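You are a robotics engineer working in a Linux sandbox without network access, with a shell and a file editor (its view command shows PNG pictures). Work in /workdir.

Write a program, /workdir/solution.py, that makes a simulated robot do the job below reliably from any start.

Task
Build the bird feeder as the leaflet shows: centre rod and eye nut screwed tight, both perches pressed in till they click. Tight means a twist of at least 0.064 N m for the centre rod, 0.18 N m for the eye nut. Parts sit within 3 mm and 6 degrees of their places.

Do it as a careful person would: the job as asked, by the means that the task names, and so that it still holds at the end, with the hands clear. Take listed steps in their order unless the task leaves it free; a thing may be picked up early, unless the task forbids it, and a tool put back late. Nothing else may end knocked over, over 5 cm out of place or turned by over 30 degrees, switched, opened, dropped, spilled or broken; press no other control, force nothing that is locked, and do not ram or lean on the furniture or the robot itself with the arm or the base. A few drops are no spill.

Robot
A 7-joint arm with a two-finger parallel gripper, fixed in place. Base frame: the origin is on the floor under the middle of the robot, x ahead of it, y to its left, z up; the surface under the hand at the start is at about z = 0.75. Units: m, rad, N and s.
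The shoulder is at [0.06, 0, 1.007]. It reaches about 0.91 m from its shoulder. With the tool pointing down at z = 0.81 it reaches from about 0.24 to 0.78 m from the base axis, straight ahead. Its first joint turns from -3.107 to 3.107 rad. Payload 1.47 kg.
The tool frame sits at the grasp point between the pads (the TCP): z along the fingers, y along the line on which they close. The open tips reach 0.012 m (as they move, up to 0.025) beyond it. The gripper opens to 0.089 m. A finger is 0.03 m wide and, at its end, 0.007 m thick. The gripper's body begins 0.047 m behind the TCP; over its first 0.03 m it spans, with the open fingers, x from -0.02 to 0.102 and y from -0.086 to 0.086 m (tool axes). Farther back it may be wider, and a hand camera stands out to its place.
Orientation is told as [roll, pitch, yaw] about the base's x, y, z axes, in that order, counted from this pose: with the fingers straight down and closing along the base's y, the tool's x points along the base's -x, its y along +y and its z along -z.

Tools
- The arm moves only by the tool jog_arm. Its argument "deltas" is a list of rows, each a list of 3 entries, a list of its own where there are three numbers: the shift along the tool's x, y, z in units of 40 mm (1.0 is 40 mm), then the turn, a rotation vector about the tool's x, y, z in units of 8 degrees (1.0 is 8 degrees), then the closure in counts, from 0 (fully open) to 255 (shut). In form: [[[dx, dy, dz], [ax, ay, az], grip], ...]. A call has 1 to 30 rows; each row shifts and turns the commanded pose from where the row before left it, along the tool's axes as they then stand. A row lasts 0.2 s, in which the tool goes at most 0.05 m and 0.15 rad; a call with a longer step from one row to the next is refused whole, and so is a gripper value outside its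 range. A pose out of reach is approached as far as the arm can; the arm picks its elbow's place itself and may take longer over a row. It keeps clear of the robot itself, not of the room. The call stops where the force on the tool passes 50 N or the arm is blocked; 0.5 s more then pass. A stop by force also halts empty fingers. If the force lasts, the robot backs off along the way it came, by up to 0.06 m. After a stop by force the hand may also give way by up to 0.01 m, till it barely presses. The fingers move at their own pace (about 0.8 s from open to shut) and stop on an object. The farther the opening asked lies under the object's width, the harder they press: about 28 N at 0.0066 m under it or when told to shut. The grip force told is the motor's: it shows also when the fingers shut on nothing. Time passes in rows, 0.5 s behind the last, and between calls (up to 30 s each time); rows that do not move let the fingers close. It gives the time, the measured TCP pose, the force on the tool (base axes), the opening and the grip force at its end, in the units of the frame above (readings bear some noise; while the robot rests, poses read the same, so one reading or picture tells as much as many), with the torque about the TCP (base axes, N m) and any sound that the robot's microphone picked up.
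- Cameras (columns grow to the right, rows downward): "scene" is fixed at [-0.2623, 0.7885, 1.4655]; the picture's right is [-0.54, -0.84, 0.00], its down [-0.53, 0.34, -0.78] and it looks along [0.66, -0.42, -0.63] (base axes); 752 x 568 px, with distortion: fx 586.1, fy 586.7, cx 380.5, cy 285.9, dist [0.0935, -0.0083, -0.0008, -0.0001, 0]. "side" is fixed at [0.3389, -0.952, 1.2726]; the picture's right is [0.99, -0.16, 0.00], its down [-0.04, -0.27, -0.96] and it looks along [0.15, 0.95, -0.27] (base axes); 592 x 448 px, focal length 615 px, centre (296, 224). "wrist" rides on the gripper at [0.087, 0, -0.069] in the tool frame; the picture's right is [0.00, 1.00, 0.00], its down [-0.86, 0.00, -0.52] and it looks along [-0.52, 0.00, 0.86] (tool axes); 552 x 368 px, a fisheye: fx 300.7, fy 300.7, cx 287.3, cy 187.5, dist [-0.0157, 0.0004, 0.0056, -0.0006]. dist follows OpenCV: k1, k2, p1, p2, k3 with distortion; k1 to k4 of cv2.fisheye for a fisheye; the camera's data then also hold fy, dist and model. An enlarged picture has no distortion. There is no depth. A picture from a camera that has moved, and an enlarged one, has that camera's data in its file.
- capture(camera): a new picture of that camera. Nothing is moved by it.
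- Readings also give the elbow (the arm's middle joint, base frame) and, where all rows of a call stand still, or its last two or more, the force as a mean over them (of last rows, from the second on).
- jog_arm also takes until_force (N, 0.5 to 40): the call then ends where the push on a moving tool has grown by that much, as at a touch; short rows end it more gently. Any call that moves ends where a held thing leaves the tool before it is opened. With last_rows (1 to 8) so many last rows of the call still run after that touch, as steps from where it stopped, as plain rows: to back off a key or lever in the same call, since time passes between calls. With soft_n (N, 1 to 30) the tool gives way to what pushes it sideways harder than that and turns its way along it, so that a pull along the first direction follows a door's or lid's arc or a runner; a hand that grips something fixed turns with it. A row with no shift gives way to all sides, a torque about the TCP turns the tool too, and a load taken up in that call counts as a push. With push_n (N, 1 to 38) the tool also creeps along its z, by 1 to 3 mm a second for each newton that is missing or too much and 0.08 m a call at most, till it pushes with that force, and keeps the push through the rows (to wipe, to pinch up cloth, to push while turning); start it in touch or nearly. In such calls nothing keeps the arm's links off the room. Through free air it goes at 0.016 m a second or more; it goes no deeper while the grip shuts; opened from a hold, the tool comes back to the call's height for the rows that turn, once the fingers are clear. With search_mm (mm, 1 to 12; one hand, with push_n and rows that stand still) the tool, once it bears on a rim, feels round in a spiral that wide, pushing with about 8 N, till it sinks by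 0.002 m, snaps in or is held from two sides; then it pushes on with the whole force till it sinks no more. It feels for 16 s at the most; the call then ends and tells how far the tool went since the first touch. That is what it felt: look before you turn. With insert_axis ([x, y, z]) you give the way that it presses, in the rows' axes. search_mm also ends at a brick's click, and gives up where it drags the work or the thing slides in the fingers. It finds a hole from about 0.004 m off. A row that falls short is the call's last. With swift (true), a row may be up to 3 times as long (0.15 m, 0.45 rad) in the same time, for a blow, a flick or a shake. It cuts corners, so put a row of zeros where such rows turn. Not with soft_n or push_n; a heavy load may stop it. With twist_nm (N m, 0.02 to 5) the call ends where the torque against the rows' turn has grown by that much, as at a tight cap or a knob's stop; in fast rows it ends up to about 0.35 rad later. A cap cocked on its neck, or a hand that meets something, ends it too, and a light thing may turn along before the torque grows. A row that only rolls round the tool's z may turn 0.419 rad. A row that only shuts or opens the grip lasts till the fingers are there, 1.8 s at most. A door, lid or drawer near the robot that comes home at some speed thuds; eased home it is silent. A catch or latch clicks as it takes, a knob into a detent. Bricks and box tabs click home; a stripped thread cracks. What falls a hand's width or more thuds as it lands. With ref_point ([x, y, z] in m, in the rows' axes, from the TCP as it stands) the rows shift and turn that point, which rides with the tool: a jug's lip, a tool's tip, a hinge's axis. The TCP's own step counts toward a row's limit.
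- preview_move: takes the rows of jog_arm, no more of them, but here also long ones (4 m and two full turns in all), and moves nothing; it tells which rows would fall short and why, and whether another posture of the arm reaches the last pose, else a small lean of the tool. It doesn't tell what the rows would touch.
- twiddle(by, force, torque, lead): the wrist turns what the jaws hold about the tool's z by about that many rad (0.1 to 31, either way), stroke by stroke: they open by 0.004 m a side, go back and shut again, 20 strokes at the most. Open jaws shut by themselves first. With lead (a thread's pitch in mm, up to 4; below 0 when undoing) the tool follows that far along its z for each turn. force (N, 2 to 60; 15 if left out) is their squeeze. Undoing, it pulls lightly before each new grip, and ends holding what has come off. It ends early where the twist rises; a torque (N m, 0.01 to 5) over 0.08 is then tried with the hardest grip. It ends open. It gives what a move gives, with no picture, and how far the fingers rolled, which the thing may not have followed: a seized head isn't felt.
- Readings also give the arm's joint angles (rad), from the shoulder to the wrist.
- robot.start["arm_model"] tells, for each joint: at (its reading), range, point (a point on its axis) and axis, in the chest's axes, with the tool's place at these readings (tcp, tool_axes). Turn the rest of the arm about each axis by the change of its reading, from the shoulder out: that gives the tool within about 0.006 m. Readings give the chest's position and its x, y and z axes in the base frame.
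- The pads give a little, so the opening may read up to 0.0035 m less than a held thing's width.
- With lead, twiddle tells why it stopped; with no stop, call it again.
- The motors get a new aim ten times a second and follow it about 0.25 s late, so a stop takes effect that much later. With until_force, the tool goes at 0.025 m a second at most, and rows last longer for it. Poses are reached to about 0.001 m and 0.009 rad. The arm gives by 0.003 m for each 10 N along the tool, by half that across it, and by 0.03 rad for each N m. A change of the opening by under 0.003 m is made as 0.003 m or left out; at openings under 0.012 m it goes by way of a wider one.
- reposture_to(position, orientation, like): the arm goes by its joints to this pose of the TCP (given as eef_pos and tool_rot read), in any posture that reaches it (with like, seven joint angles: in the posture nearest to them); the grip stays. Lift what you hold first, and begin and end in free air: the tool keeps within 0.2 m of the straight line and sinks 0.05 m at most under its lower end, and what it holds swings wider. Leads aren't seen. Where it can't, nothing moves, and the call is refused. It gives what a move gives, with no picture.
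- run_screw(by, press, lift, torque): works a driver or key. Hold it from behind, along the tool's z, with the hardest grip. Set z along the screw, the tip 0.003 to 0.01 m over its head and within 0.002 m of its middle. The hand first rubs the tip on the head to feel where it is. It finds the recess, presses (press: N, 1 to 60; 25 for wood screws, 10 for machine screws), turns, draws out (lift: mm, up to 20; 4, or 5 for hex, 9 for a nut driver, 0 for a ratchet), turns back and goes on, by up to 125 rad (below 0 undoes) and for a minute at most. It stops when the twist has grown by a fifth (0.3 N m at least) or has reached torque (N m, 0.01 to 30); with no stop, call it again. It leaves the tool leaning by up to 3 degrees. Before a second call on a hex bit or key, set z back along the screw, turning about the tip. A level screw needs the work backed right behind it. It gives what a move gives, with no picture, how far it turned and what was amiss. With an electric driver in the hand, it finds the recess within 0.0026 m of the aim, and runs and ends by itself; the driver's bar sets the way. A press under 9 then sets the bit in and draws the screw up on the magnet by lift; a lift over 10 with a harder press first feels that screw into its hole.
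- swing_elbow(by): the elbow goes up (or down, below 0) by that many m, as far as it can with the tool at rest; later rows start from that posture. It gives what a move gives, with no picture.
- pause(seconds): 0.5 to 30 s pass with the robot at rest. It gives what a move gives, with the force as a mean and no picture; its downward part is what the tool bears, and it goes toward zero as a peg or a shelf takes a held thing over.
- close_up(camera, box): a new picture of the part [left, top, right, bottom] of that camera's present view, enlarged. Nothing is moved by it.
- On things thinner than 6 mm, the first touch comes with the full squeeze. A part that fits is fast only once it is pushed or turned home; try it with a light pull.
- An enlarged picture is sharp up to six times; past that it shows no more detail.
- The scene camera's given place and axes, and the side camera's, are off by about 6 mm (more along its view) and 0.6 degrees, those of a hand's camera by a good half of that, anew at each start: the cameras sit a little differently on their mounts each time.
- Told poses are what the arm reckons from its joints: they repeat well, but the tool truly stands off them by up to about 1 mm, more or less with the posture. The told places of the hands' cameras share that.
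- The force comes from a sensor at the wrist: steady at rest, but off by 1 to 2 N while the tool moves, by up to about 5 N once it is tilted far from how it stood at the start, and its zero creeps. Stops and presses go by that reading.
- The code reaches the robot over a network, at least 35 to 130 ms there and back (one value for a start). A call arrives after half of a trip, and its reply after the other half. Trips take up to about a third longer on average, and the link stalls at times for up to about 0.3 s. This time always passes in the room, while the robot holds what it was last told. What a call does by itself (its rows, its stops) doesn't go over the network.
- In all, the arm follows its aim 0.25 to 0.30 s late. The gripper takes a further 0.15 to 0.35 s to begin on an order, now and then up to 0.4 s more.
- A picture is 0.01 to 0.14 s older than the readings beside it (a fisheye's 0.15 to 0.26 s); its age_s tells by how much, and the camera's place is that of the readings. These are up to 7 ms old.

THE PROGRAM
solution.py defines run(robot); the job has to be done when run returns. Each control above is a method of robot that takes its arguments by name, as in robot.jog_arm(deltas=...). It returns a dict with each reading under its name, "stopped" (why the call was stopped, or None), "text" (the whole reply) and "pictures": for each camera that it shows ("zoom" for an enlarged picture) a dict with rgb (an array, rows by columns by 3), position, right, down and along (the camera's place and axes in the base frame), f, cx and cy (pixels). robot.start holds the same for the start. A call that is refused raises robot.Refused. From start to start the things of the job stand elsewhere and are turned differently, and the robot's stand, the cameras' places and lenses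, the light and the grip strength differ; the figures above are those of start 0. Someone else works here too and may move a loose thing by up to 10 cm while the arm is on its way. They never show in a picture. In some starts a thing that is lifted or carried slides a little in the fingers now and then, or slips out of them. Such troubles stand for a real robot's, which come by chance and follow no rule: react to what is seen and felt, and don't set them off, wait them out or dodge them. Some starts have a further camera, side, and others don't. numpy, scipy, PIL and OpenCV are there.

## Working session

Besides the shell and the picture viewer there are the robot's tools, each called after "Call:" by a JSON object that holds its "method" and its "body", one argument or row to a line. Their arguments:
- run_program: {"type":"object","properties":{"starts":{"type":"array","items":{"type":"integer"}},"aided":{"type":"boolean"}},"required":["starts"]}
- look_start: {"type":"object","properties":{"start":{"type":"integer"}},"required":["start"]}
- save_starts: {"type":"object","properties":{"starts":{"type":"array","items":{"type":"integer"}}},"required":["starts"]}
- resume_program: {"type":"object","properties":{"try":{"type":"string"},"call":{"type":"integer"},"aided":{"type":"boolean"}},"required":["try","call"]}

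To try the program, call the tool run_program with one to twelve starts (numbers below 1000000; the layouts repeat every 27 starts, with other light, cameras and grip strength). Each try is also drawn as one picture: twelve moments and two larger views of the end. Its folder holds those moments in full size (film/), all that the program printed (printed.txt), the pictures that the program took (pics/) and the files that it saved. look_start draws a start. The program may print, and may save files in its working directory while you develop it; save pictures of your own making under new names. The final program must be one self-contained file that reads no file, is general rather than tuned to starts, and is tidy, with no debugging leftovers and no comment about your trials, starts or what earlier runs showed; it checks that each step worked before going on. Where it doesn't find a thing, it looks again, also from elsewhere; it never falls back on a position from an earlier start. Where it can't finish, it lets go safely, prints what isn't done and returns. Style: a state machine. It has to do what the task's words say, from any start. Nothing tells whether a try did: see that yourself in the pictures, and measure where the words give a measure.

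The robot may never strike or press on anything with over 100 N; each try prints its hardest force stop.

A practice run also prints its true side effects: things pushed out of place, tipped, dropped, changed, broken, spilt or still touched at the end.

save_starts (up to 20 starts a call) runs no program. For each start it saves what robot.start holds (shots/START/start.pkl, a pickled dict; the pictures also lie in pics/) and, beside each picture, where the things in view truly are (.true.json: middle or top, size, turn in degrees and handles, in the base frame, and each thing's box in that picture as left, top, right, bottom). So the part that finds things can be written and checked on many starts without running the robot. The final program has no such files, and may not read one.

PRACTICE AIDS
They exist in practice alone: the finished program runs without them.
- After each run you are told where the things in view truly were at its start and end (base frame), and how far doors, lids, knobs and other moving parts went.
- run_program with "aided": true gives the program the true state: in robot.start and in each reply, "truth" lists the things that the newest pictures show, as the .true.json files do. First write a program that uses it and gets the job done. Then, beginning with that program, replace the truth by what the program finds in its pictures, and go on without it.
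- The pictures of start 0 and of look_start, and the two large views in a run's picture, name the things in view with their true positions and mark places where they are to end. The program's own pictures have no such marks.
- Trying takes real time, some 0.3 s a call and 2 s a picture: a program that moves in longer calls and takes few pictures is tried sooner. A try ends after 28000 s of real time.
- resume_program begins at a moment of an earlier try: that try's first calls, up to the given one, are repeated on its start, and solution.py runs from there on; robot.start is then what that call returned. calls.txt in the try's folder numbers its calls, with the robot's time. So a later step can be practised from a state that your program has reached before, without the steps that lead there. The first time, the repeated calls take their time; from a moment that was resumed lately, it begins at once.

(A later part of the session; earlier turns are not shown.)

View /tmp/a.png

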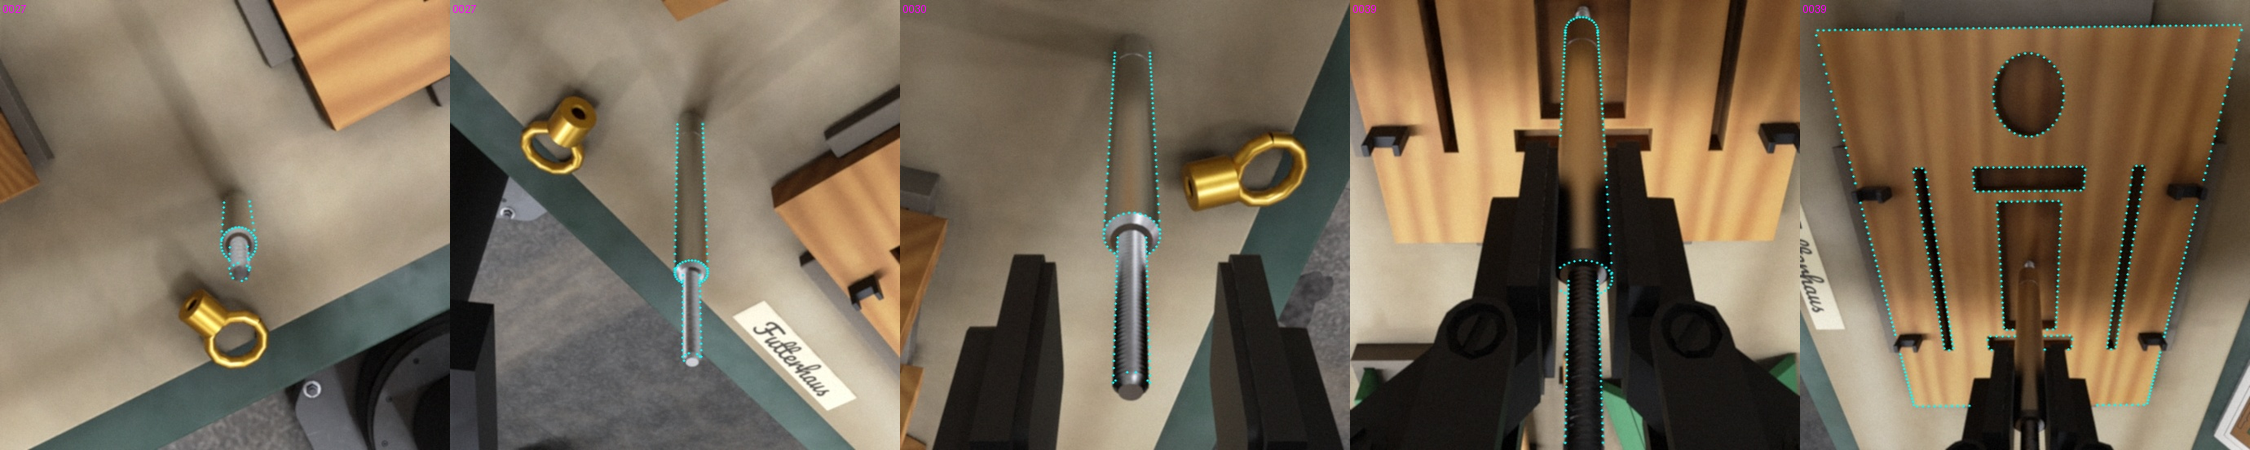

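```bash
cd /workdir/dev; wc -l src/*.py; cat src/a_geometry.py src/b_shapes.py
```

```text
  240 src/a_geometry.py
  231 src/b_shapes.py
  224 src/c_vision.py
  182 src/d_arm.py
  159 src/e_find.py
  113 src/f_world.py
   87 src/g_eyes.py
   80 src/h_plan.py
  186 src/i_build.py
 1502 total
"""Builds the bird feeder of the leaflet with one arm, a hand camera and a wrist force sensor.

Lengths are in mm and poses are 4 x 4 matrices; only the class Arm speaks the robot's units.
"""
import collections
import functools
import itertools

import cv2
import numpy as np
from scipy.ndimage import gaussian_filter1d
from scipy.optimize import least_squares
from scipy.spatial import ConvexHull
from scipy.spatial.transform import Rotation

# ----------------------------------------------------------------------------------------------
# Geometry
# ----------------------------------------------------------------------------------------------
X, Y, Z = np.eye(3)
rad = np.radians


def unit(vector):
    return np.asarray(vector, float) / (np.linalg.norm(vector) + 1e-12)


def shift(x, y=None, z=None):
    pose = np.eye(4)
    pose[:3, 3] = x if y is None else (x, y, z)
    return pose


def turn(rotation_vector):
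    pose = np.eye(4)
    pose[:3, :3] = cv2.Rodrigues(np.asarray(rotation_vector, float))[0]
    return pose


def frame(origin, y_axis, z_axis):
    """The pose with this origin and z axis whose y axis is nearest to y_axis."""
    pose = shift(origin)
    z_axis = unit(z_axis)
    x_axis = unit(np.cross(y_axis, z_axis))
    pose[:3, :3] = np.column_stack([x_axis, np.cross(z_axis, x_axis), z_axis])
    return pose


def motion(six):
    """A small motion from three shifts and a rotation vector."""
    return shift(six[:3]) @ turn(six[3:])


def inverse(pose):
    result = np.eye(4)
    result[:3, :3] = pose[:3, :3].T
    result[:3, 3] = -pose[:3, :3].T @ pose[:3, 3]
    return result


def apply(pose, points):
    return np.asarray(points, float) @ pose[:3, :3].T + pose[:3, 3]


def rotation_vector(pose):
    return Rotation.from_matrix(pose[:3, :3]).as_rotvec()


def difference(a, b):
    """The motion, as six numbers in a's axes, that takes pose a to pose b."""
    step = inverse(a) @ b
    return np.concatenate([step[:3, 3], rotation_vector(step)])


def apart(a, b):
    """The distance and the angle between two poses."""
    six = difference(a, b)
    return np.linalg.norm(six[:3]), np.linalg.norm(six[3:])


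def between(a, b, share):
    return a @ motion(difference(a, b) * share)


def steps(waypoints, length, angle):
    """The poses along straight lines through the waypoints, no farther apart than this length and angle."""
    path = [waypoints[0]]
    for start, goal in itertools.pairwise(waypoints):
        count = max(1, int(np.ceil(max(np.divide(apart(start, goal), (length, angle))) - 1e-6)))
        path += [between(start, goal, (k + 1) / count) for k in range(count)]
    return path


def raised(pose, height):
    return shift(0, 0, height) @ pose


def heading(vector):
    return np.arctan2(vector[1], vector[0])


def angle_between(a, b):
    return np.arccos(np.clip(unit(a) @ unit(b), -1, 1))


def ring(centre, radius, axis=Z, count=24):
    angles = np.arange(count) * 2 * np.pi / count
    axes = frame(centre, Y if abs(axis[1]) < 0.9 else X, axis)
    return apply(axes, np.column_stack([np.cos(angles), np.sin(angles), 0 * angles]) * radius)


def rectangle(x, y, z, length, width):
    signs = np.array([(-1, -1, 0), (1, -1, 0), (1, 1, 0), (-1, 1, 0)])
    return signs * (length / 2, width / 2, 0) + (x, y, z)


def within(points, low, high, margin):
    margin = max(margin, 0)
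    return points[((points > low - margin) & (points < high + margin)).all(1)]


class Solid:
    """A convex body."""

    def __init__(self, corners):
        hull = ConvexHull(corners)
        self.corners = hull.points[hull.vertices]
        planes = np.unique(hull.equations.round(5), axis=0)
        self.normals, self.offsets = planes[:, :3], planes[:, 3]
        self.low, self.high = self.corners.min(0), self.corners.max(0)
        self.centre = (self.low + self.high) / 2
        self.radius = np.linalg.norm(self.corners - self.centre, axis=1).max()
        self.edges = [hull.points[np.delete(face, k)]
                      for index, face in enumerate(hull.simplices) for k, other in enumerate(hull.neighbors[index])
                      if index < other and hull.equations[index, :3] @ hull.equations[other, :3] < 0.9999]

    def distance(self, points):
        """A lower bound of the distance of points, negative inside."""
        return (points @ self.normals.T + self.offsets).max(1)

    def hides(self, eye, points, skin):
        """Whether the body, grown by skin, cuts the lines from the eye to the points."""
        start = self.normals @ eye + self.offsets - skin
        slope = (points - eye) @ self.normals.T
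        cut = -start / np.where(np.abs(slope) < 1e-9, 1e-9, slope)
        enter = np.where(slope <= -1e-9, cut, 0).max(1)
        leave = np.minimum(np.where(slope > -1e-9, cut, 1).min(1), 1)
        return enter < leave


class Shape:
    """A rigid thing: convex solids, and the straight and round outlines that a camera sees."""

    def __init__(self):
        self.solids, self.lines, self.tubes = [], [], []

    def loop(self, points):
        self.lines += list(zip(points, np.roll(points, -1, axis=0)))
        return self

    def hull(self, *corners):
        self.solids.append(Solid(np.concatenate(corners)))
        return self

    def prism(self, outline, sweep, drawn=True):
        outline = np.asarray(outline, float)
        if drawn:
            self.loop(outline).loop(outline + sweep)
            self.lines += list(zip(outline, outline + sweep))
        return self.hull(outline, outline + sweep)

    def box(self, x, y, z, length, width, height, drawn=True):
        return self.prism(rectangle(x, y, z, length, width), height * Z, drawn)

    def cylinder(self, a, b, radius, ends=True):
        a, b = np.asarray(a, float), np.asarray(b, float)
        self.tubes.append((a, b, radius))
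        if ends:
            self.loop(ring(a, radius, unit(b - a), 32)).loop(ring(b, radius, unit(b - a), 32))
        return self.prism(ring(a, radius, unit(b - a), 16 if radius > 5 else 8), b - a, drawn=False)

    def corners(self):
        return np.concatenate([solid.corners for solid in self.solids])

    def bounds(self):
        return self.corners.min(0), self.corners.max(0)

    @property
    def centre(self):
        return np.mean(self.bounds, axis=0)

    def cloud(self):
        """Points along the edges of the solids."""
        return np.concatenate([np.linspace(a, b, int(np.linalg.norm(b - a) / 2.5) + 2)
                               for solid in self.solids for a, b in solid.edges])

    def distance(self, points, limit):
        """The least distance of the points, counted up to the limit."""
        points = within(points, *self.bounds, limit)
        for solid in self.solids if len(points) else ():
            near = within(points, solid.low, solid.high, limit)
            if len(near):
                limit = min(limit, solid.distance(near).min())
        return limit

    def room(self, other, pose, limit):
        """The distance to another shape that stands at this pose, counted up to the limit."""
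        corners = apply(pose, other.corners)
        if (corners.min(0) > self.bounds[1] + limit).any() or (corners.max(0) < self.bounds[0] - limit).any():
            return limit
        limit = self.distance(apply(pose, other.cloud), limit)
        return other.distance(apply(inverse(pose), self.cloud), limit) if limit > 0 else limit

    def hides(self, eye, points, skin):
        hidden = np.zeros(len(points), bool)
        rays = points - eye
        rays /= np.linalg.norm(rays, axis=1, keepdims=True)
        for solid in self.solids:
            way = solid.centre - eye
            near = way @ way - (rays @ way) ** 2 < (solid.radius + 2 * abs(skin)) ** 2
            if near.any():
                hidden[near] |= solid.hides(eye, points[near], skin)
        return hidden

    def outline(self, eye):
        """The lines of the shape with the flanks of its tubes, as seen from the eye."""
        lines = list(self.lines)
        for a, b, radius in self.tubes:
            axis = unit(b - a)
            out = eye - a - axis * ((eye - a) @ axis)
            lean = min(radius / (np.linalg.norm(out) + 1e-9), 1.0)
            if lean < 0.8:
                for side in (-1, 1):
                    flank = lean * unit(out) + side * np.sqrt(1 - lean ** 2) * np.cross(axis, unit(out))
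                    lines.append((a + radius * flank, b + radius * flank))
        return np.array(lines, float)


# ----------------------------------------------------------------------------------------------
# The kit and the gripper. The board's frame lies on its top, under the middle of the feeder floor;
# x points to the rack of the trough boards. A part's frame lies in the middle of its foot.
# ----------------------------------------------------------------------------------------------
FLOOR_TOP = 18.0
TABLE_TOP = -12.0
WIDE_OPEN = 88.8
SIDES = (-1, 1)
DOWN = turn(np.pi * Y)
HALF_TURN = turn(np.pi * Z)


def floor_shape():
    shape = Shape().box(0, 0, 0, 240, 190, FLOOR_TOP, drawn=False)
    shape.loop(rectangle(0, 0, FLOOR_TOP, 240.6, 190.6)).loop(rectangle(0, 0, FLOOR_TOP, 88.4, 36.4))
    for side in SIDES:
        shape.loop(rectangle(side * 56, 0, FLOOR_TOP, 12.4, 60.4))
        shape.loop(rectangle(0, side * 59, FLOOR_TOP, 124.4, 6.4))
        shape.loop(ring((side * 94, 0, FLOOR_TOP), 17.2, count=36))
    return shape


def fittings_shape():
    """The racks, rests, pegs and fences on the board, and the clips on the floor."""
    shape = Shape().box(-295, -10, 0, 106, 75, 15.3).box(-295, 103, 0, 122, 58, 13.5).box(300, -115, 0, 138, 58, 11)
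    shape.box(-175, 40, 0, 5, 5, 8, drawn=False)
    for side in SIDES:
        shape.box(side * 127, 0, 0, 11.6, 113.6, 8.3).box(0, side * 102, 0, 144, 11.6, 8.3)
        for other in SIDES:
            shape.box(side * 50, other * 84.2, FLOOR_TOP, 5.5, 15.9, 14)
            shape.box(310 + side * 50, -27 + other * 18, 0, 6, 17, 14, drawn=False)
    return shape


def leaflet_shape():
    """The leaflet on its easel, with the middle of its foot as origin."""
    top = 300 * np.array([0, np.sin(rad(30)), np.cos(rad(30))])
    face = np.array([(-211, 0, 0), (211, 0, 0), top + 211 * X, top - 211 * X])
    return Shape().loop(face).hull(face, face[2:] * (1, 1.3, 0))


def rod_shape():
    return Shape().cylinder((0, 0, 0), (0, 0, 106), 6).cylinder((0, 0, 106), (0, 0, 147), 3, ends=False).loop(
        ring((0, 0, 146.3), 2.8, count=12))


def across_y(x, profile):
    """The outline, at this x, of which the profile gives the half with y above zero."""
    return [(x, y, z) for y, z in profile] + [(x, -y, z) for y, z in profile[::-1]]


def wedge_shape():
    return Shape().prism(across_y(-44, [(18, 0), (18, 21.5), (8, 36)]), 88 * X).loop(ring((0, 0, 36), 6.5))


def gable_shape():
    shape = Shape().prism(across_y(-6, [(45, 11.4), (45, 86.5), (8, 108)]), 12 * X).box(0, 0, 0, 12, 60, 11.4)
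    for side in SIDES:
        shape.loop(np.array([(6, side * y, z) for y, z in [(32.15, 25.4), (35.85, 25.4), (35.85, 91.8), (32.15, 94)]]))
    return shape


def cup_shape():
    return Shape().cylinder((0, 0, 0), (0, 0, 32), 17).loop(ring((0, 0, 32), 15, count=32))


def roof_shape():
    shape = Shape().box(0, 0, 33, 164, 16, 24, drawn=False).loop(rectangle(0, 0, 57, 164, 16))
    for side in SIDES:
        plate = [(8, 39.2), (64, 6.7), (63.6, 0), (8, 32.8)]
        shape.prism([(-82, side * y, z) for y, z in plate], 164 * X)
        shape.lines += [((end * 82, side * 8, 39.2), (end * 82, side * 8, 57)) for end in SIDES]
    return shape.loop(ring((0, 0, 57), 3.4, count=12))


def nut_shape():
    shape = Shape().cylinder((0, 0, 0), (0, 0, 16), 9)
    bends = ring((0, 0, 30.3), 13.6, Y, 12)
    for a, b in zip(bends, np.roll(bends, 1, axis=0)):
        shape.cylinder(a, b, 2.8, ends=False)
    return shape.loop(ring((0, 0, 0), 3, count=12))


def tip_depth(gap):
    """How far the finger tips reach beyond the tool's origin."""
    return np.sqrt(55 ** 2 - (gap / 2 - 9) ** 2) - 30.1


@functools.cache
def hand_shape(gap):
    """The gripper with its camera and the wrist, in the tool's frame."""
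    shape = Shape()
    swing = turn(-X * (np.arcsin((gap / 2 - 9) / 55) + np.arcsin(9 / 55)))
    finger, knuckle = shift(0, gap / 2, tip_depth(gap)), shift(0, 35, -91) @ swing
    links = [(finger, 16, [(0, 0), (6.3, 0), (6.3, -39), (0, -39)]),
             (finger, 8, [(6, -6), (13.2, -8.3), (13.2, -40), (6, -40)]),
             (finger, 14, [(5, -40), (14, -41), (16.5, -44), (16.5, -52), (5, -52)]),
             (finger, 10, [(11, -41), (13, -41), (25, -55), (32, -57), (32, -67), (20, -67)]),
             (knuckle, 6, [(-14, 58), (16, 55), (17, 49), (7, 0), (-7, 0)]),
             (shift(0, 20, -76) @ swing, 14, [(-14, 54), (-4, 54), (6, 0), (-6, 0)])]
    for pose, half_width, profile in links:
        outline = apply(pose, [(-half_width, y, z) for y, z in profile])
        for side in SIDES:
            shape.prism(outline * (1, side, 1), 2 * half_width * X, drawn=False)
    shape.hull(rectangle(4.5, 0, -47, 49, 104), rectangle(0, 0, -155, 74, 104))
    shape.box(-43.5, 0, -120, 23, 60, 40, drawn=False)
    shape.hull(rectangle(92, 0, -66, 34, 26), rectangle(92, 0, -100, 34, 26), rectangle(37, 0, -122, 6, 26))
    shape.hull(ring((0, 0, -155), 54, count=8), ring((0, 0, -215), 54, count=8))
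    return shape.hull(ring((0, 0, -215), 54, count=8), ring((0, 0, -250), 90, count=8), ring((0, 0, -330), 90, count=8))


FLOOR, FITTINGS, LEAFLET = floor_shape(), fittings_shape(), leaflet_shape()
BOARD = Shape().box(0, -5, TABLE_TOP, 820, 330, -TABLE_TOP)


Grip = collections.namedtuple("Grip", "pose width cost")


def grips(across, width, point, lean=0, depth=0.0, aside=0.0, cost=0.0):
    """The two tool poses, in a part's frame, whose pads close along `across` on a point.

    The point lies `depth` behind the tips and `aside` off the pads' middle. Without lean (degrees), the
    fingers point down the part's z, or along its x if they close along z.
    """
    upright = frame(point, across, -Z if abs(across[2]) < 0.5 else X)
    pose = upright @ turn(Y * rad(lean)) @ shift(aside, 0, depth - tip_depth(width))
    return [Grip(pose, width, cost), Grip(pose @ HALF_TURN, width, cost)]


def corner_grips(across, width, corner, lean, cost=0.0):
    """Grips by the place of the pads' lowest corner, or without lean by the middle of their tips."""
    return grips(across, width, corner, lean, aside=16 * np.sign(lean), cost=cost)


def joined(lists):
    return [item for items in lists for item in items]


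class Kind:
    """A sort of part: its shape and colour, the turns that leave it alike, how it rests, and its grips."""

    def __init__(self, shape, colour, twins, rests, grips, flips=()):
        self.shape, self.colour, self.twins, self.grips, self.flips = shape, colour, twins, grips, flips
        self.rests = [raised(rest, -apply(rest, shape.corners)[:, 2].min()) for rest in rests]

    def headings(self, rest, count):
        """A resting pose turned about the vertical, in all the ways that differ."""
        poses = []
        for pose in turns_about(Z, count):
            if not any(self.error(pose @ rest, other)[1] < 0.01 for other in poses):
                poses.append(pose @ rest)
        return poses

    def error(self, pose, place):
        """How far the part's middle is from that of a place, and how much it is turned from it."""
        likeness = max(np.trace(place[:3, :3].T @ pose[:3, :3] @ twin[:3, :3]) for twin in self.twins)
        distance = np.linalg.norm(apply(pose, self.shape.centre) - apply(place, self.shape.centre))
        return distance, np.arccos(np.clip((likeness - 1) / 2, -1, 1))


def turns_about(axis, count):
    return [turn(axis * 2 * np.pi * k / count) for k in range(count)]


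UPRIGHT, ON_SIDE = np.eye(4), turn(X * rad(90))

ROD = Kind(rod_shape(), "grey", turns_about(Z, 24), [UPRIGHT], grips(Y, 12, (0, 0, 80)))

WEDGE = Kind(wedge_shape(), "wood", turns_about(Z, 2), [UPRIGHT], joined(
    [corner_grips(Y, 36, (x, 0, 6.5), lean, cost=x / 60) for x in (22, 30, 37) for lean in (15, 25, 35, 45)]
    + [grips(Y, 36, (x, 0, 6), cost=x / 40) for x in (0, 25)]))

GABLE = Kind(gable_shape(), "wood", [UPRIGHT], [UPRIGHT], joined(
    grips(X, 12, (0, y, z), lean, cost=abs(y) / 60 + (z - 80) / 30)
    for y in (-18, 0, 18) for z in (80, 86, 92) for lean in (-20, 0, 20)))

PANE = Kind(Shape().box(0, 0, 0, 107, 3, 60), "blue", turns_about(Z, 2), [UPRIGHT], joined(
    corner_grips(Y, 3, (x, 0, z), lean, cost=abs(x) / 60 + (z - 40) / 20)
    for x in (0, 14, 22, 28) for z in (40, 45, 50) for lean in (0, 12, 24, 36)))

TROUGH = Kind(Shape().box(0, 0, 0, 124, 6, 28), "green", turns_about(Z, 2), [UPRIGHT], joined(
    grips(Y, 6, (x, 0, 10 + 16 * np.sin(rad(lean))), lean, cost=(x - 66) / 4)
    for x in (66, 68, 70) for lean in (15, 20, 25, 30)))

CUP = Kind(cup_shape(), "gold", turns_about(Z, 24), [UPRIGHT, ON_SIDE], joined(
    [grips(Y, 34, (0, 0, 14))]
    + [grips(Y, 34, (0, 0, z), lean, depth=7, cost=0.3) for z in (20, 24) for lean in (15, 30, 40, 50, 60)]
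    + [grips(Y, 34, (0, 0, 16), 90, depth=9), grips(Z, 32, (0, 0, 16), depth=9, cost=0.5)]),
    flips=[shift(0, 0, 32) @ DOWN])

PERCH = Kind(Shape().cylinder(-85 * X, 85 * X, 4.5), "wood",
             [half @ roll for half in turns_about(Z, 2) for roll in turns_about(X, 36)], [UPRIGHT],
             grips(Y, 9, (0, 0, 0), depth=4.5))

ROOF = Kind(roof_shape(), "green", turns_about(Z, 2), [UPRIGHT], joined(
    corner_grips(Y, 16, (x, 0, 41.5), lean, cost=abs(x) / 40)
    for x in (0, 20, 40, 60) for lean in (0, 12, 24, 36)))

NUT = Kind(nut_shape(), "gold", turns_about(Z, 2), [UPRIGHT, ON_SIDE], grips(Y, 5.6, (0, 0, 19)))


class Part:
    """One part: where it is to end, and where it is thought to be, both in the board's frame.

    On its way down it can first touch at `entry` above its place, and it is let go at `release` above it.
    """

    def __init__(self, name, kind, place, entry, release=0.0, rack=None):
        self.name, self.kind, self.shape = name, kind, kind.shape
        self.place, self.entry, self.release, self.pose = place, entry, release, rack
        self.fitted = False


def kit():
    """The parts in the leaflet's order."""
    return [Part("centre rod", ROD, shift(0, 0, 6), 10, rack=shift(-175, -105, 0)),
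            Part("seed wedge", WEDGE, shift(0, 0, 6), 147, 7),
            Part("first gable wall", GABLE, shift(56, 0, 6.6) @ HALF_TURN, 11.4, rack=shift(-255, -10, 4) @ HALF_TURN),
            Part("second gable wall", GABLE, shift(-56, 0, 6.6), 11.4, rack=shift(-335, -10, 4)),
            Part("first pane", PANE, shift(0, 34, 32), 69, rack=shift(-295, 83, 4)),
            Part("second pane", PANE, shift(0, -34, 32), 69, rack=shift(-295, 123, 4)),
            Part("first trough board", TROUGH, shift(0, 59, 8), 10, 3, rack=shift(300, -95, 4)),
            Part("second trough board", TROUGH, shift(0, -59, 8), 10, 3, rack=shift(300, -135, 4)),
            Part("first seed cup", CUP, shift(94, 0, 8), 10),
            Part("second seed cup", CUP, shift(-94, 0, 8), 10),
            Part("first perch", PERCH, shift(0, 84.2, 28), 9, rack=shift(310, -9, 12.5)),
            Part("second perch", PERCH, shift(0, -84.2, 28), 9, rack=shift(310, -45, 12.5)),
            Part("roof", ROOF, shift(0, 0, 82), 38),
            Part("eye nut", NUT, shift(0, 0, 139), 14)]
```

```bash
cd /workdir/dev; cat src/c_vision.py src/d_arm.py
```

```text
# ----------------------------------------------------------------------------------------------
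# Fitting shapes to pictures
# ----------------------------------------------------------------------------------------------
class View:
    """A picture without distortion, the pose of its camera, and the things that block its sight."""

    def __init__(self, picture, correction=np.eye(4), blockers=()):
        self.rgb, self.focal, self.centre = picture["rgb"], picture["f"], np.array([picture["cx"], picture["cy"]])
        if "dist" in picture:
            self.straighten(picture)
        self.told = frame(np.array(picture["position"]) * 1000, picture["down"], picture["along"])
        self.pose = self.told @ correction
        self.blockers = list(blockers)
        self.size = np.array(self.rgb.shape[1::-1])
        self.smooth = cv2.GaussianBlur(self.rgb.astype(np.float32), (0, 0), 0.8)
        self.tones = np.log(self.smooth + 25)

    def straighten(self, picture):
        fisheye = picture.get("model") == "fisheye"
        size = np.array(self.rgb.shape[1::-1])
        lens = np.array([[self.focal, 0, self.centre[0]], [0, picture["fy"], self.centre[1]], [0, 0, 1]])
        if fisheye:
            self.centre, rest = self.focal * np.tan(np.array([self.centre, size - self.centre]) / self.focal)
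            size = (self.centre + rest).astype(int)
        flat = np.array([[self.focal, 0, self.centre[0]], [0, self.focal, self.centre[1]], [0, 0, 1]])
        maps = (cv2.fisheye if fisheye else cv2).initUndistortRectifyMap(
            lens, np.array(picture["dist"], float), np.eye(3), flat, size.tolist(), cv2.CV_32FC1)
        self.rgb = cv2.remap(self.rgb, *maps, cv2.INTER_LINEAR, borderMode=cv2.BORDER_REPLICATE)

    @property
    def eye(self):
        return self.pose[:3, 3]

    def project(self, points):
        local = apply(inverse(self.pose), points)
        return local[..., :2] / np.maximum(local[..., 2:], 1.0) * self.focal + self.centre

    def shows(self, pixels, margin=0):
        return ((pixels >= margin) & (pixels <= self.size - 1 - margin)).all(-1)

    def colours(self, points):
        """The colours that the picture has at these points; nan where it does not show them."""
        pixels = self.project(points)
        columns, rows = np.moveaxis(np.clip(pixels.round(), 0, self.size - 1).astype(int), -1, 0)
        return np.where(self.shows(pixels)[..., None], self.smooth[rows, columns], np.nan)

    def rays(self, pixels):
        flat = (np.asarray(pixels, float) - self.centre) / self.focal
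        return np.concatenate([flat, np.ones_like(flat[..., :1])], -1) @ self.pose[:3, :3].T

    def on_level(self, pixels, height):
        """Where the rays through these pixels meet a level plane."""
        rays = self.rays(pixels)
        return self.eye + rays * ((height - self.eye[2]) / np.minimum(rays[..., 2:], -1e-3))

    def hidden(self, points, others=(), skin=1.0):
        hidden = np.zeros(len(points), bool)
        for shape, pose in [*self.blockers, *others]:
            back = inverse(pose)
            hidden |= shape.hides(apply(back, self.eye), apply(back, points), skin)
        return hidden

    def silhouette(self, shape, pose):
        mask = np.zeros(self.rgb.shape[:2], np.uint8)
        place = inverse(self.pose) @ pose
        for solid in shape.solids:
            corners = apply(place, solid.corners)
            corners = corners[corners[:, 2] > 8]
            if len(corners) > 2:
                pixels = np.clip(corners[:, :2] / corners[:, 2:] * self.focal + self.centre, -8000, 8000)
                cv2.fillConvexPoly(mask, cv2.convexHull((4 * pixels).round().astype(np.int32)), 1, shift=2)
        return mask

    def tint(self, colour):
        """How much each pixel has of a colour, from 0 to 1."""
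        red, green, blue = np.moveaxis(np.log(self.smooth + 6), -1, 0)
        warm, yellow = red - green, green - blue
        margins = {"wood": [warm + yellow - 0.55, 2 * (warm - 0.14), 0.6 * warm + 0.45 - yellow],
                   "gold": [yellow - 0.6 * warm - 0.45, warm + 0.12],
                   "green": [yellow - warm - 0.55, -warm - 0.2],
                   "blue": [2 * (0.04 - yellow), -2 * warm],
                   "grey": [3 * (0.1 - np.abs(warm)), 3 * (0.12 - np.abs(yellow))]}[colour]
        return np.clip(0.5 + np.min(margins, axis=0) / 0.2, 0, 1)

    def reduced(self, scale):
        """The same view with fewer pixels."""
        rgb = cv2.resize(self.rgb, None, fx=scale, fy=scale, interpolation=cv2.INTER_AREA)
        cx, cy = (self.centre + 0.5) * scale - 0.5
        return View({"rgb": rgb, "f": self.focal * scale, "cx": cx, "cy": cy, "position": self.eye / 1000,
                     "down": self.pose[:3, 1], "along": self.pose[:3, 2]}, blockers=self.blockers)


Sighting = collections.namedtuple("Sighting", "pose share length")


def nudged(pose, six, pivot):
    """A pose after a small motion that is told in the axes of a pivot, which rides with it."""
    return pose @ pivot @ motion(six) @ inverse(pivot)


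class Probes:
    """Short scans across the visible outlines of a shape, and the edges that they meet."""

    SPACING = 7.0
    FAINT = 0.018

    def __init__(self, shape, pose, view, others, span, pivot=np.eye(4)):
        self.span = span
        eye = apply(inverse(pose), view.eye)
        lines = shape.outline(eye)
        ends = view.project(apply(pose, lines))
        counts = np.clip(np.linalg.norm(ends[:, 1] - ends[:, 0], axis=1) / self.SPACING, 1, 150).astype(int)
        index = np.repeat(np.arange(len(lines)), counts)
        share = np.concatenate([(np.arange(count) + 0.5) / count for count in counts])[:, None]
        points = lines[index, 0] * (1 - share) + lines[index, 1] * share
        pixels = view.project(apply(pose, points))
        keep = view.shows(pixels, 3)
        if keep.any():
            keep[keep] = ~shape.hides(eye, points[keep], -0.25) & ~view.hidden(apply(pose, points[keep]), others, 0.3)
        self.points, self.pixels, index = points[keep], pixels[keep], index[keep]
        along = ends[index, 1] - ends[index, 0]
        length = np.linalg.norm(along, axis=1, keepdims=True) + 1e-9
        self.worth = np.minimum(length[:, 0] / self.SPACING, 1.0)
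        along /= length
        self.across = along[:, ::-1] * (1, -1)
        self.slopes = np.zeros((len(index), 6))
        for k, step in enumerate(np.diag([0.01] * 3 + [1e-4] * 3)):
            moved = view.project(apply(nudged(pose, step, pivot), self.points))
            self.slopes[:, k] = ((moved - self.pixels) * self.across).sum(1) / step[k]
        self.strength = self.scan(view, along) if len(index) else np.zeros((0, 2 * span + 1))

    def scan(self, view, along):
        steps = np.arange(-self.span - 1, self.span + 2)[None, :, None]
        profile = 0
        for side in (-2.5, 0, 2.5):
            where = ((self.pixels + side * along)[:, None] + steps * self.across[:, None]).astype(np.float32)
            profile += cv2.remap(view.tones, where, None, cv2.INTER_LINEAR, borderMode=cv2.BORDER_REPLICATE) / 3
        change = (profile[:, 2:] - profile[:, :-2]) / 2
        grey = change.mean(2, keepdims=True)
        return np.sqrt(grey[..., 0] ** 2 + 4 * ((change - grey) ** 2).mean(2))

    def peaks(self):
        """For each scan, how much of an edge each pixel is, from 0 to 1."""
        strength = np.pad(self.strength, ((0, 0), (1, 1)), mode="edge")
        top = (self.strength > strength[:, :-2]) & (self.strength >= strength[:, 2:])
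        return top * self.strength ** 2 / (self.strength ** 2 + self.FAINT ** 2) * self.worth[:, None]

    def nearest(self, width):
        """The offset of the edge that each scan meets near its middle, and its weight."""
        peaks = self.peaks()
        steps = np.arange(-self.span, self.span + 1)
        best = np.clip((peaks * self.strength ** 0.5 * np.exp(-0.5 * (steps / width) ** 2)).argmax(1),
                       1, 2 * self.span - 1)
        rows = np.arange(len(best))
        low, mid, high = (self.strength[rows, best + k] for k in (-1, 0, 1))
        fine = np.clip(0.5 * (low - high) / np.minimum(low - 2 * mid + high, -1e-9), -0.5, 0.5)
        return steps[best] + fine, peaks[rows, best]


def search_edges(probes, spread, tries=2500):
    """The motion within the spread that puts the most scans on an edge."""
    span = probes[0].span
    peaks = np.concatenate([probe.peaks() for probe in probes])
    slopes = np.concatenate([probe.slopes for probe in probes])
    thin = len(peaks) // 500 + 1
    peaks, slopes = np.pad(peaks[::thin], ((0, 0), (1, 1))), slopes[::thin]
    rows = np.arange(len(peaks))
    chance = np.random.default_rng(0)
    moves, scale, blur = np.zeros((1, 6)), 0.5, max(span / 9, 1.2)
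    while True:
        blurred = gaussian_filter1d(peaks, blur, axis=1, mode="constant") * blur * 2.5
        blurred = np.tanh(1.3 * blurred)
        blurred[:, [0, -1]] = 0
        fresh = moves[chance.integers(len(moves), size=tries)] + chance.normal(size=(tries, 6)) * spread * scale
        moves = np.concatenate([moves, np.clip(fresh, -1.3 * spread, 1.3 * spread)])
        columns = np.clip(np.rint(moves @ slopes.T).astype(int) + span + 1, 0, 2 * span + 2)
        score = blurred[rows, columns].mean(1) - 0.008 * ((moves / (spread + 1e-9)) ** 2).sum(1)
        moves = moves[np.argsort(-score)[:20]]
        scale, blur, tries = scale * 0.4, max(blur * 0.6, 1.2), 800
        if scale < 0.02:
            return moves[0]


def fit(shape, pose, views, spread, others=(), pivot=np.eye(4), search=True):
    """Moves a shape, by about the spread (mm and degrees, about the pivot), till its outlines lie on edges.

    Returns the pose, the share of the visible outline that found an edge, and the length of that outline.
    """
    spread = np.concatenate([spread[:3], rad(spread[3:])])
    start = pose
    if not views:
        return Sighting(pose, 0.0, 0.0)
    if search:
        probes = [Probes(shape, pose, view, others, 2, pivot) for view in views]
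        sway = np.concatenate([np.linalg.norm(probe.slopes * spread, axis=1) for probe in probes])
        if len(sway) < 10:
            return Sighting(pose, 0.0, 0.0)
        span = int(np.clip(np.percentile(sway, 90) * 1.1, 5, 110))
        probes = [Probes(shape, pose, view, others, span, pivot) for view in views]
        pose = nudged(pose, search_edges(probes, spread), pivot)
    stiffness = 1 / (spread + 1e-6) ** 2
    for width in (3.0, 2.0, 1.5, 1.2, 1.2):
        probes = [Probes(shape, pose, view, others, 6, pivot) for view in views]
        if sum(len(probe.points) for probe in probes) < 10:
            return Sighting(pose, 0.0, 0.0)
        offsets, weights = np.concatenate([probe.nearest(width) for probe in probes], axis=1)
        slopes = np.concatenate([probe.slopes for probe in probes])
        step = settle(slopes, offsets, weights, 0.6 * width, stiffness, difference(start @ pivot, pose @ pivot))
        pose = nudged(pose, step, pivot)
    found = weights * np.exp(-0.5 * ((offsets - slopes @ step) / 1.5) ** 2)
    length = sum(probe.worth.sum() for probe in probes)
    return Sighting(pose, found.sum() / length, length)


def settle(slopes, offsets, weights, width, stiffness, strayed):
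    """The step that best explains the offsets, heedless of outliers and drawn back to where it began."""
    step = np.zeros(len(stiffness))
    for _ in range(4):
        trust = weights / (1 + ((offsets - slopes @ step) / width) ** 2) ** 2
        step = np.linalg.solve(slopes.T * trust @ slopes + np.diag(stiffness),
                               slopes.T * trust @ offsets - stiffness * strayed)
    return step


# ----------------------------------------------------------------------------------------------
# The arm
# ----------------------------------------------------------------------------------------------
class Setback(Exception):
    """A step did not go as planned."""


class Kinematics:
    """The arm's joint model, for telling which poses it reaches and how the wrist has to turn."""

    def __init__(self, start):
        model = start["arm_model"]
        chest = shift(np.array(start["chest position"]) * 1000)
        chest[:3, :3] = np.array(start["chest axes"]).T
        self.zero = np.array(model["at"])
        self.low, self.high = np.array(model["range"]).T
        self.points = apply(chest, np.array(model["point"]) * 1000)
        self.axes = np.array([unit(chest[:3, :3] @ axis) for axis in model["axis"]])
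        self.tool = chest @ frame(np.array(model["tcp"]) * 1000, *model["tool_axes"][1:])

    def forward(self, joints):
        """The tool's pose, and how it moves with each joint."""
        pose = np.eye(4)
        points, axes = np.empty((2, 7, 3))
        for k in range(7):
            points[k], axes[k] = apply(pose, self.points[k]), pose[:3, :3] @ self.axes[k]
            step = turn(self.axes[k] * (joints[k] - self.zero[k]))
            step[:3, 3] = self.points[k] - step[:3, :3] @ self.points[k]
            pose = pose @ step
        pose = pose @ self.tool
        return pose, np.vstack([np.cross(axes, pose[:3, 3] - points).T / 300, axes.T])

    def solve(self, pose, seed=None):
        """Joint angles with the elbow up that reach the pose with room to spare, or None."""
        if seed is None:
            bearing = heading(pose[:3, 3] - 250 * pose[:3, 2] - self.points[0])
            seed = np.array([bearing, 0.4, 0, 1.5, 0, 1.1, 0])
            seed[6] = rotation_vector(inverse(self.forward(seed)[0]) @ pose)[2]
        joints = np.array(seed, float)
        moving = [0, 1, 3, 4, 5, 6]
        for _ in range(30):
            now, slopes = self.forward(joints)
            error = np.concatenate([(pose - now)[:3, 3] / 300, cv2.Rodrigues(pose[:3, :3] @ now[:3, :3].T)[0][:, 0]])
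            if np.linalg.norm(error) < 1e-3:
                joints[6] = (joints[6] + np.pi) % (2 * np.pi) - np.pi
                roomy = (joints > self.low + 0.1).all() and (joints < self.high - 0.1).all()
                return joints if roomy and joints[3] > 0.6 and abs(joints[4]) < 2.0 else None
            slopes = slopes[:, moving]
            step = np.linalg.solve(slopes.T @ slopes + 1e-3 * np.eye(6), slopes.T @ error)
            joints[moving] += step * min(1.0, 0.5 / np.abs(step).max())
        return None


class Arm:
    """Moves the tool to poses and keeps the newest readings."""

    ROW_SHIFT, ROW_TURN, ROWS = 40.0, rad(8), 30

    def __init__(self, robot):
        self.robot = robot
        self.reply = robot.start
        self.kinematics = Kinematics(robot.start)
        self.aim = self.pose
        self.closure = 0
        self.still = True
        self.sounds = ""

    @property
    def pose(self):
        pose = shift(np.array(self.reply["eef_pos"]) * 1000)
        pose[:3, :3] = Rotation.from_euler("xyz", self.reply["tool_rot"]).as_matrix()
        return pose @ DOWN

    @property
    def gap(self):
        return self.reply["finger_gap"] * 1000

    @property
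    def force(self):
        return np.array(self.reply.get("mean force", self.reply["wrist_force"]))

    @property
    def joints(self):
        return np.array(self.reply["joint angles"])

    def call(self, control, **arguments):
        try:
            self.reply = getattr(self.robot, control)(**arguments)
        except self.robot.Refused as refusal:
            raise Setback(f"{control} was refused: {refusal}") from refusal
        self.sounds += " ".join(line for line in self.reply["text"].splitlines() if "sound" in line or "heard" in line)
        return self.reply["stopped"]

    def follow(self, waypoints, step=35.0, swing=0.13, **options):
        """Goes straight from waypoint to waypoint. Returns why it stopped early, or None."""
        path = steps([self.aim, *waypoints], step, swing)
        for first in range(0, len(path) - 1, self.ROWS):
            piece = path[first:first + self.ROWS + 1]
            moves = [difference(a, b) for a, b in itertools.pairwise(piece)]
            rows = [[(move[:3] / self.ROW_SHIFT).tolist(), (move[3:] / self.ROW_TURN).tolist(), self.closure]
                    for move in moves]
            stopped = self.call("jog_arm", deltas=rows, **options)
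            self.aim = piece[-1]
            self.still = apart(piece[-2], piece[-1])[0] + 100 * apart(piece[-2], piece[-1])[1] < 0.1
            if stopped:
                self.aim = self.nearest_on(piece)
                return stopped
        return None

    def nearest_on(self, path):
        """Where on a path that was cut short the commanded pose has stayed."""
        pose = self.pose
        poses = [between(a, b, share) for a, b in itertools.pairwise(path) for share in np.linspace(0, 1, 21)]
        nearest = min(poses, key=lambda other: np.dot(apart(pose, other), (1, 100)))
        return nearest if np.dot(apart(pose, nearest), (1, 100)) < 4 else pose

    def move(self, *waypoints, step=35.0, **options):
        """Goes through free air."""
        stopped = self.follow(waypoints, step, **options)
        if stopped:
            raise Setback(f"the arm was stopped: {stopped}")
        distance, angle = apart(self.pose, self.aim)
        if distance > 1.5 or angle > 0.014:
            self.aim = self.pose
            if self.follow(waypoints[-1:], step, **options) or apart(self.pose, waypoints[-1])[0] > 4:
                self.aim = self.pose
                raise Setback("the arm does not reach its aim")

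    def rest(self, rows=2, **options):
        return self.follow([self.aim] * rows, **options)

    def calm(self):
        """Lets the arm come to rest, for a picture or a reading."""
        if not self.still:
            self.rest(2)

    def adjust(self, goal, tries=3):
        """Shifts the commanded pose by what the arm still misses a near goal by."""
        for _ in range(tries):
            self.calm()
            miss = difference(self.pose, goal)
            if np.linalg.norm(miss[:3]) < 0.35 and np.linalg.norm(miss[3:]) < 0.0035:
                return
            self.follow([self.aim @ motion(0.8 * miss)])

    def closure_for(self, gap):
        """Sets the opening that the next rows ask for."""
        self.closure = int(np.clip(round(255 * (1 - gap / WIDE_OPEN)), 0, 255))

    def set_gap(self, gap):
        self.closure_for(gap)
        self.rest(1)

    def raise_elbow(self):
        """Undoes the elbow's drift to the side."""
        if abs(self.joints[2] * np.sin(self.joints[1])) > 0.2:
            before = self.joints, self.reply["clock"], self.reply["elbow"][2]
            self.call("swing_elbow", by=0.15)
            trace("elbow", before, self.joints, self.reply["clock"], self.reply["elbow"][2], deg6(difference(self.aim, self.pose)))

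    def reposture(self, pose, joints):
        stopped = self.call("reposture_to", position=(pose[:3, 3] / 1000).tolist(), like=joints.tolist(),
                            orientation=Rotation.from_matrix((pose @ DOWN)[:3, :3]).as_euler("xyz").tolist())
        self.aim = self.pose if stopped else pose
        if stopped:
            raise Setback(f"the arm was stopped: {stopped}")

    def route(self, start, goal):
        """A straight way on which the tool turns as the joints allow."""
        first, last = self.kinematics.solve(start), self.kinematics.solve(goal)
        if last is None:
            raise Setback("a pose is out of reach")
        first = self.joints if first is None else first
        count = int(max(apart(start, goal)[0] / 35, np.abs(last - first)[4:].max() / 0.12)) + 1
        way = []
        for share in np.arange(1, count) / count:
            pose = self.kinematics.forward(first + share * (last - first))[0]
            pose[:3, 3] = start[:3, 3] + share * (goal - start)[:3, 3]
            way.append(pose)
        return way + [goal]
```

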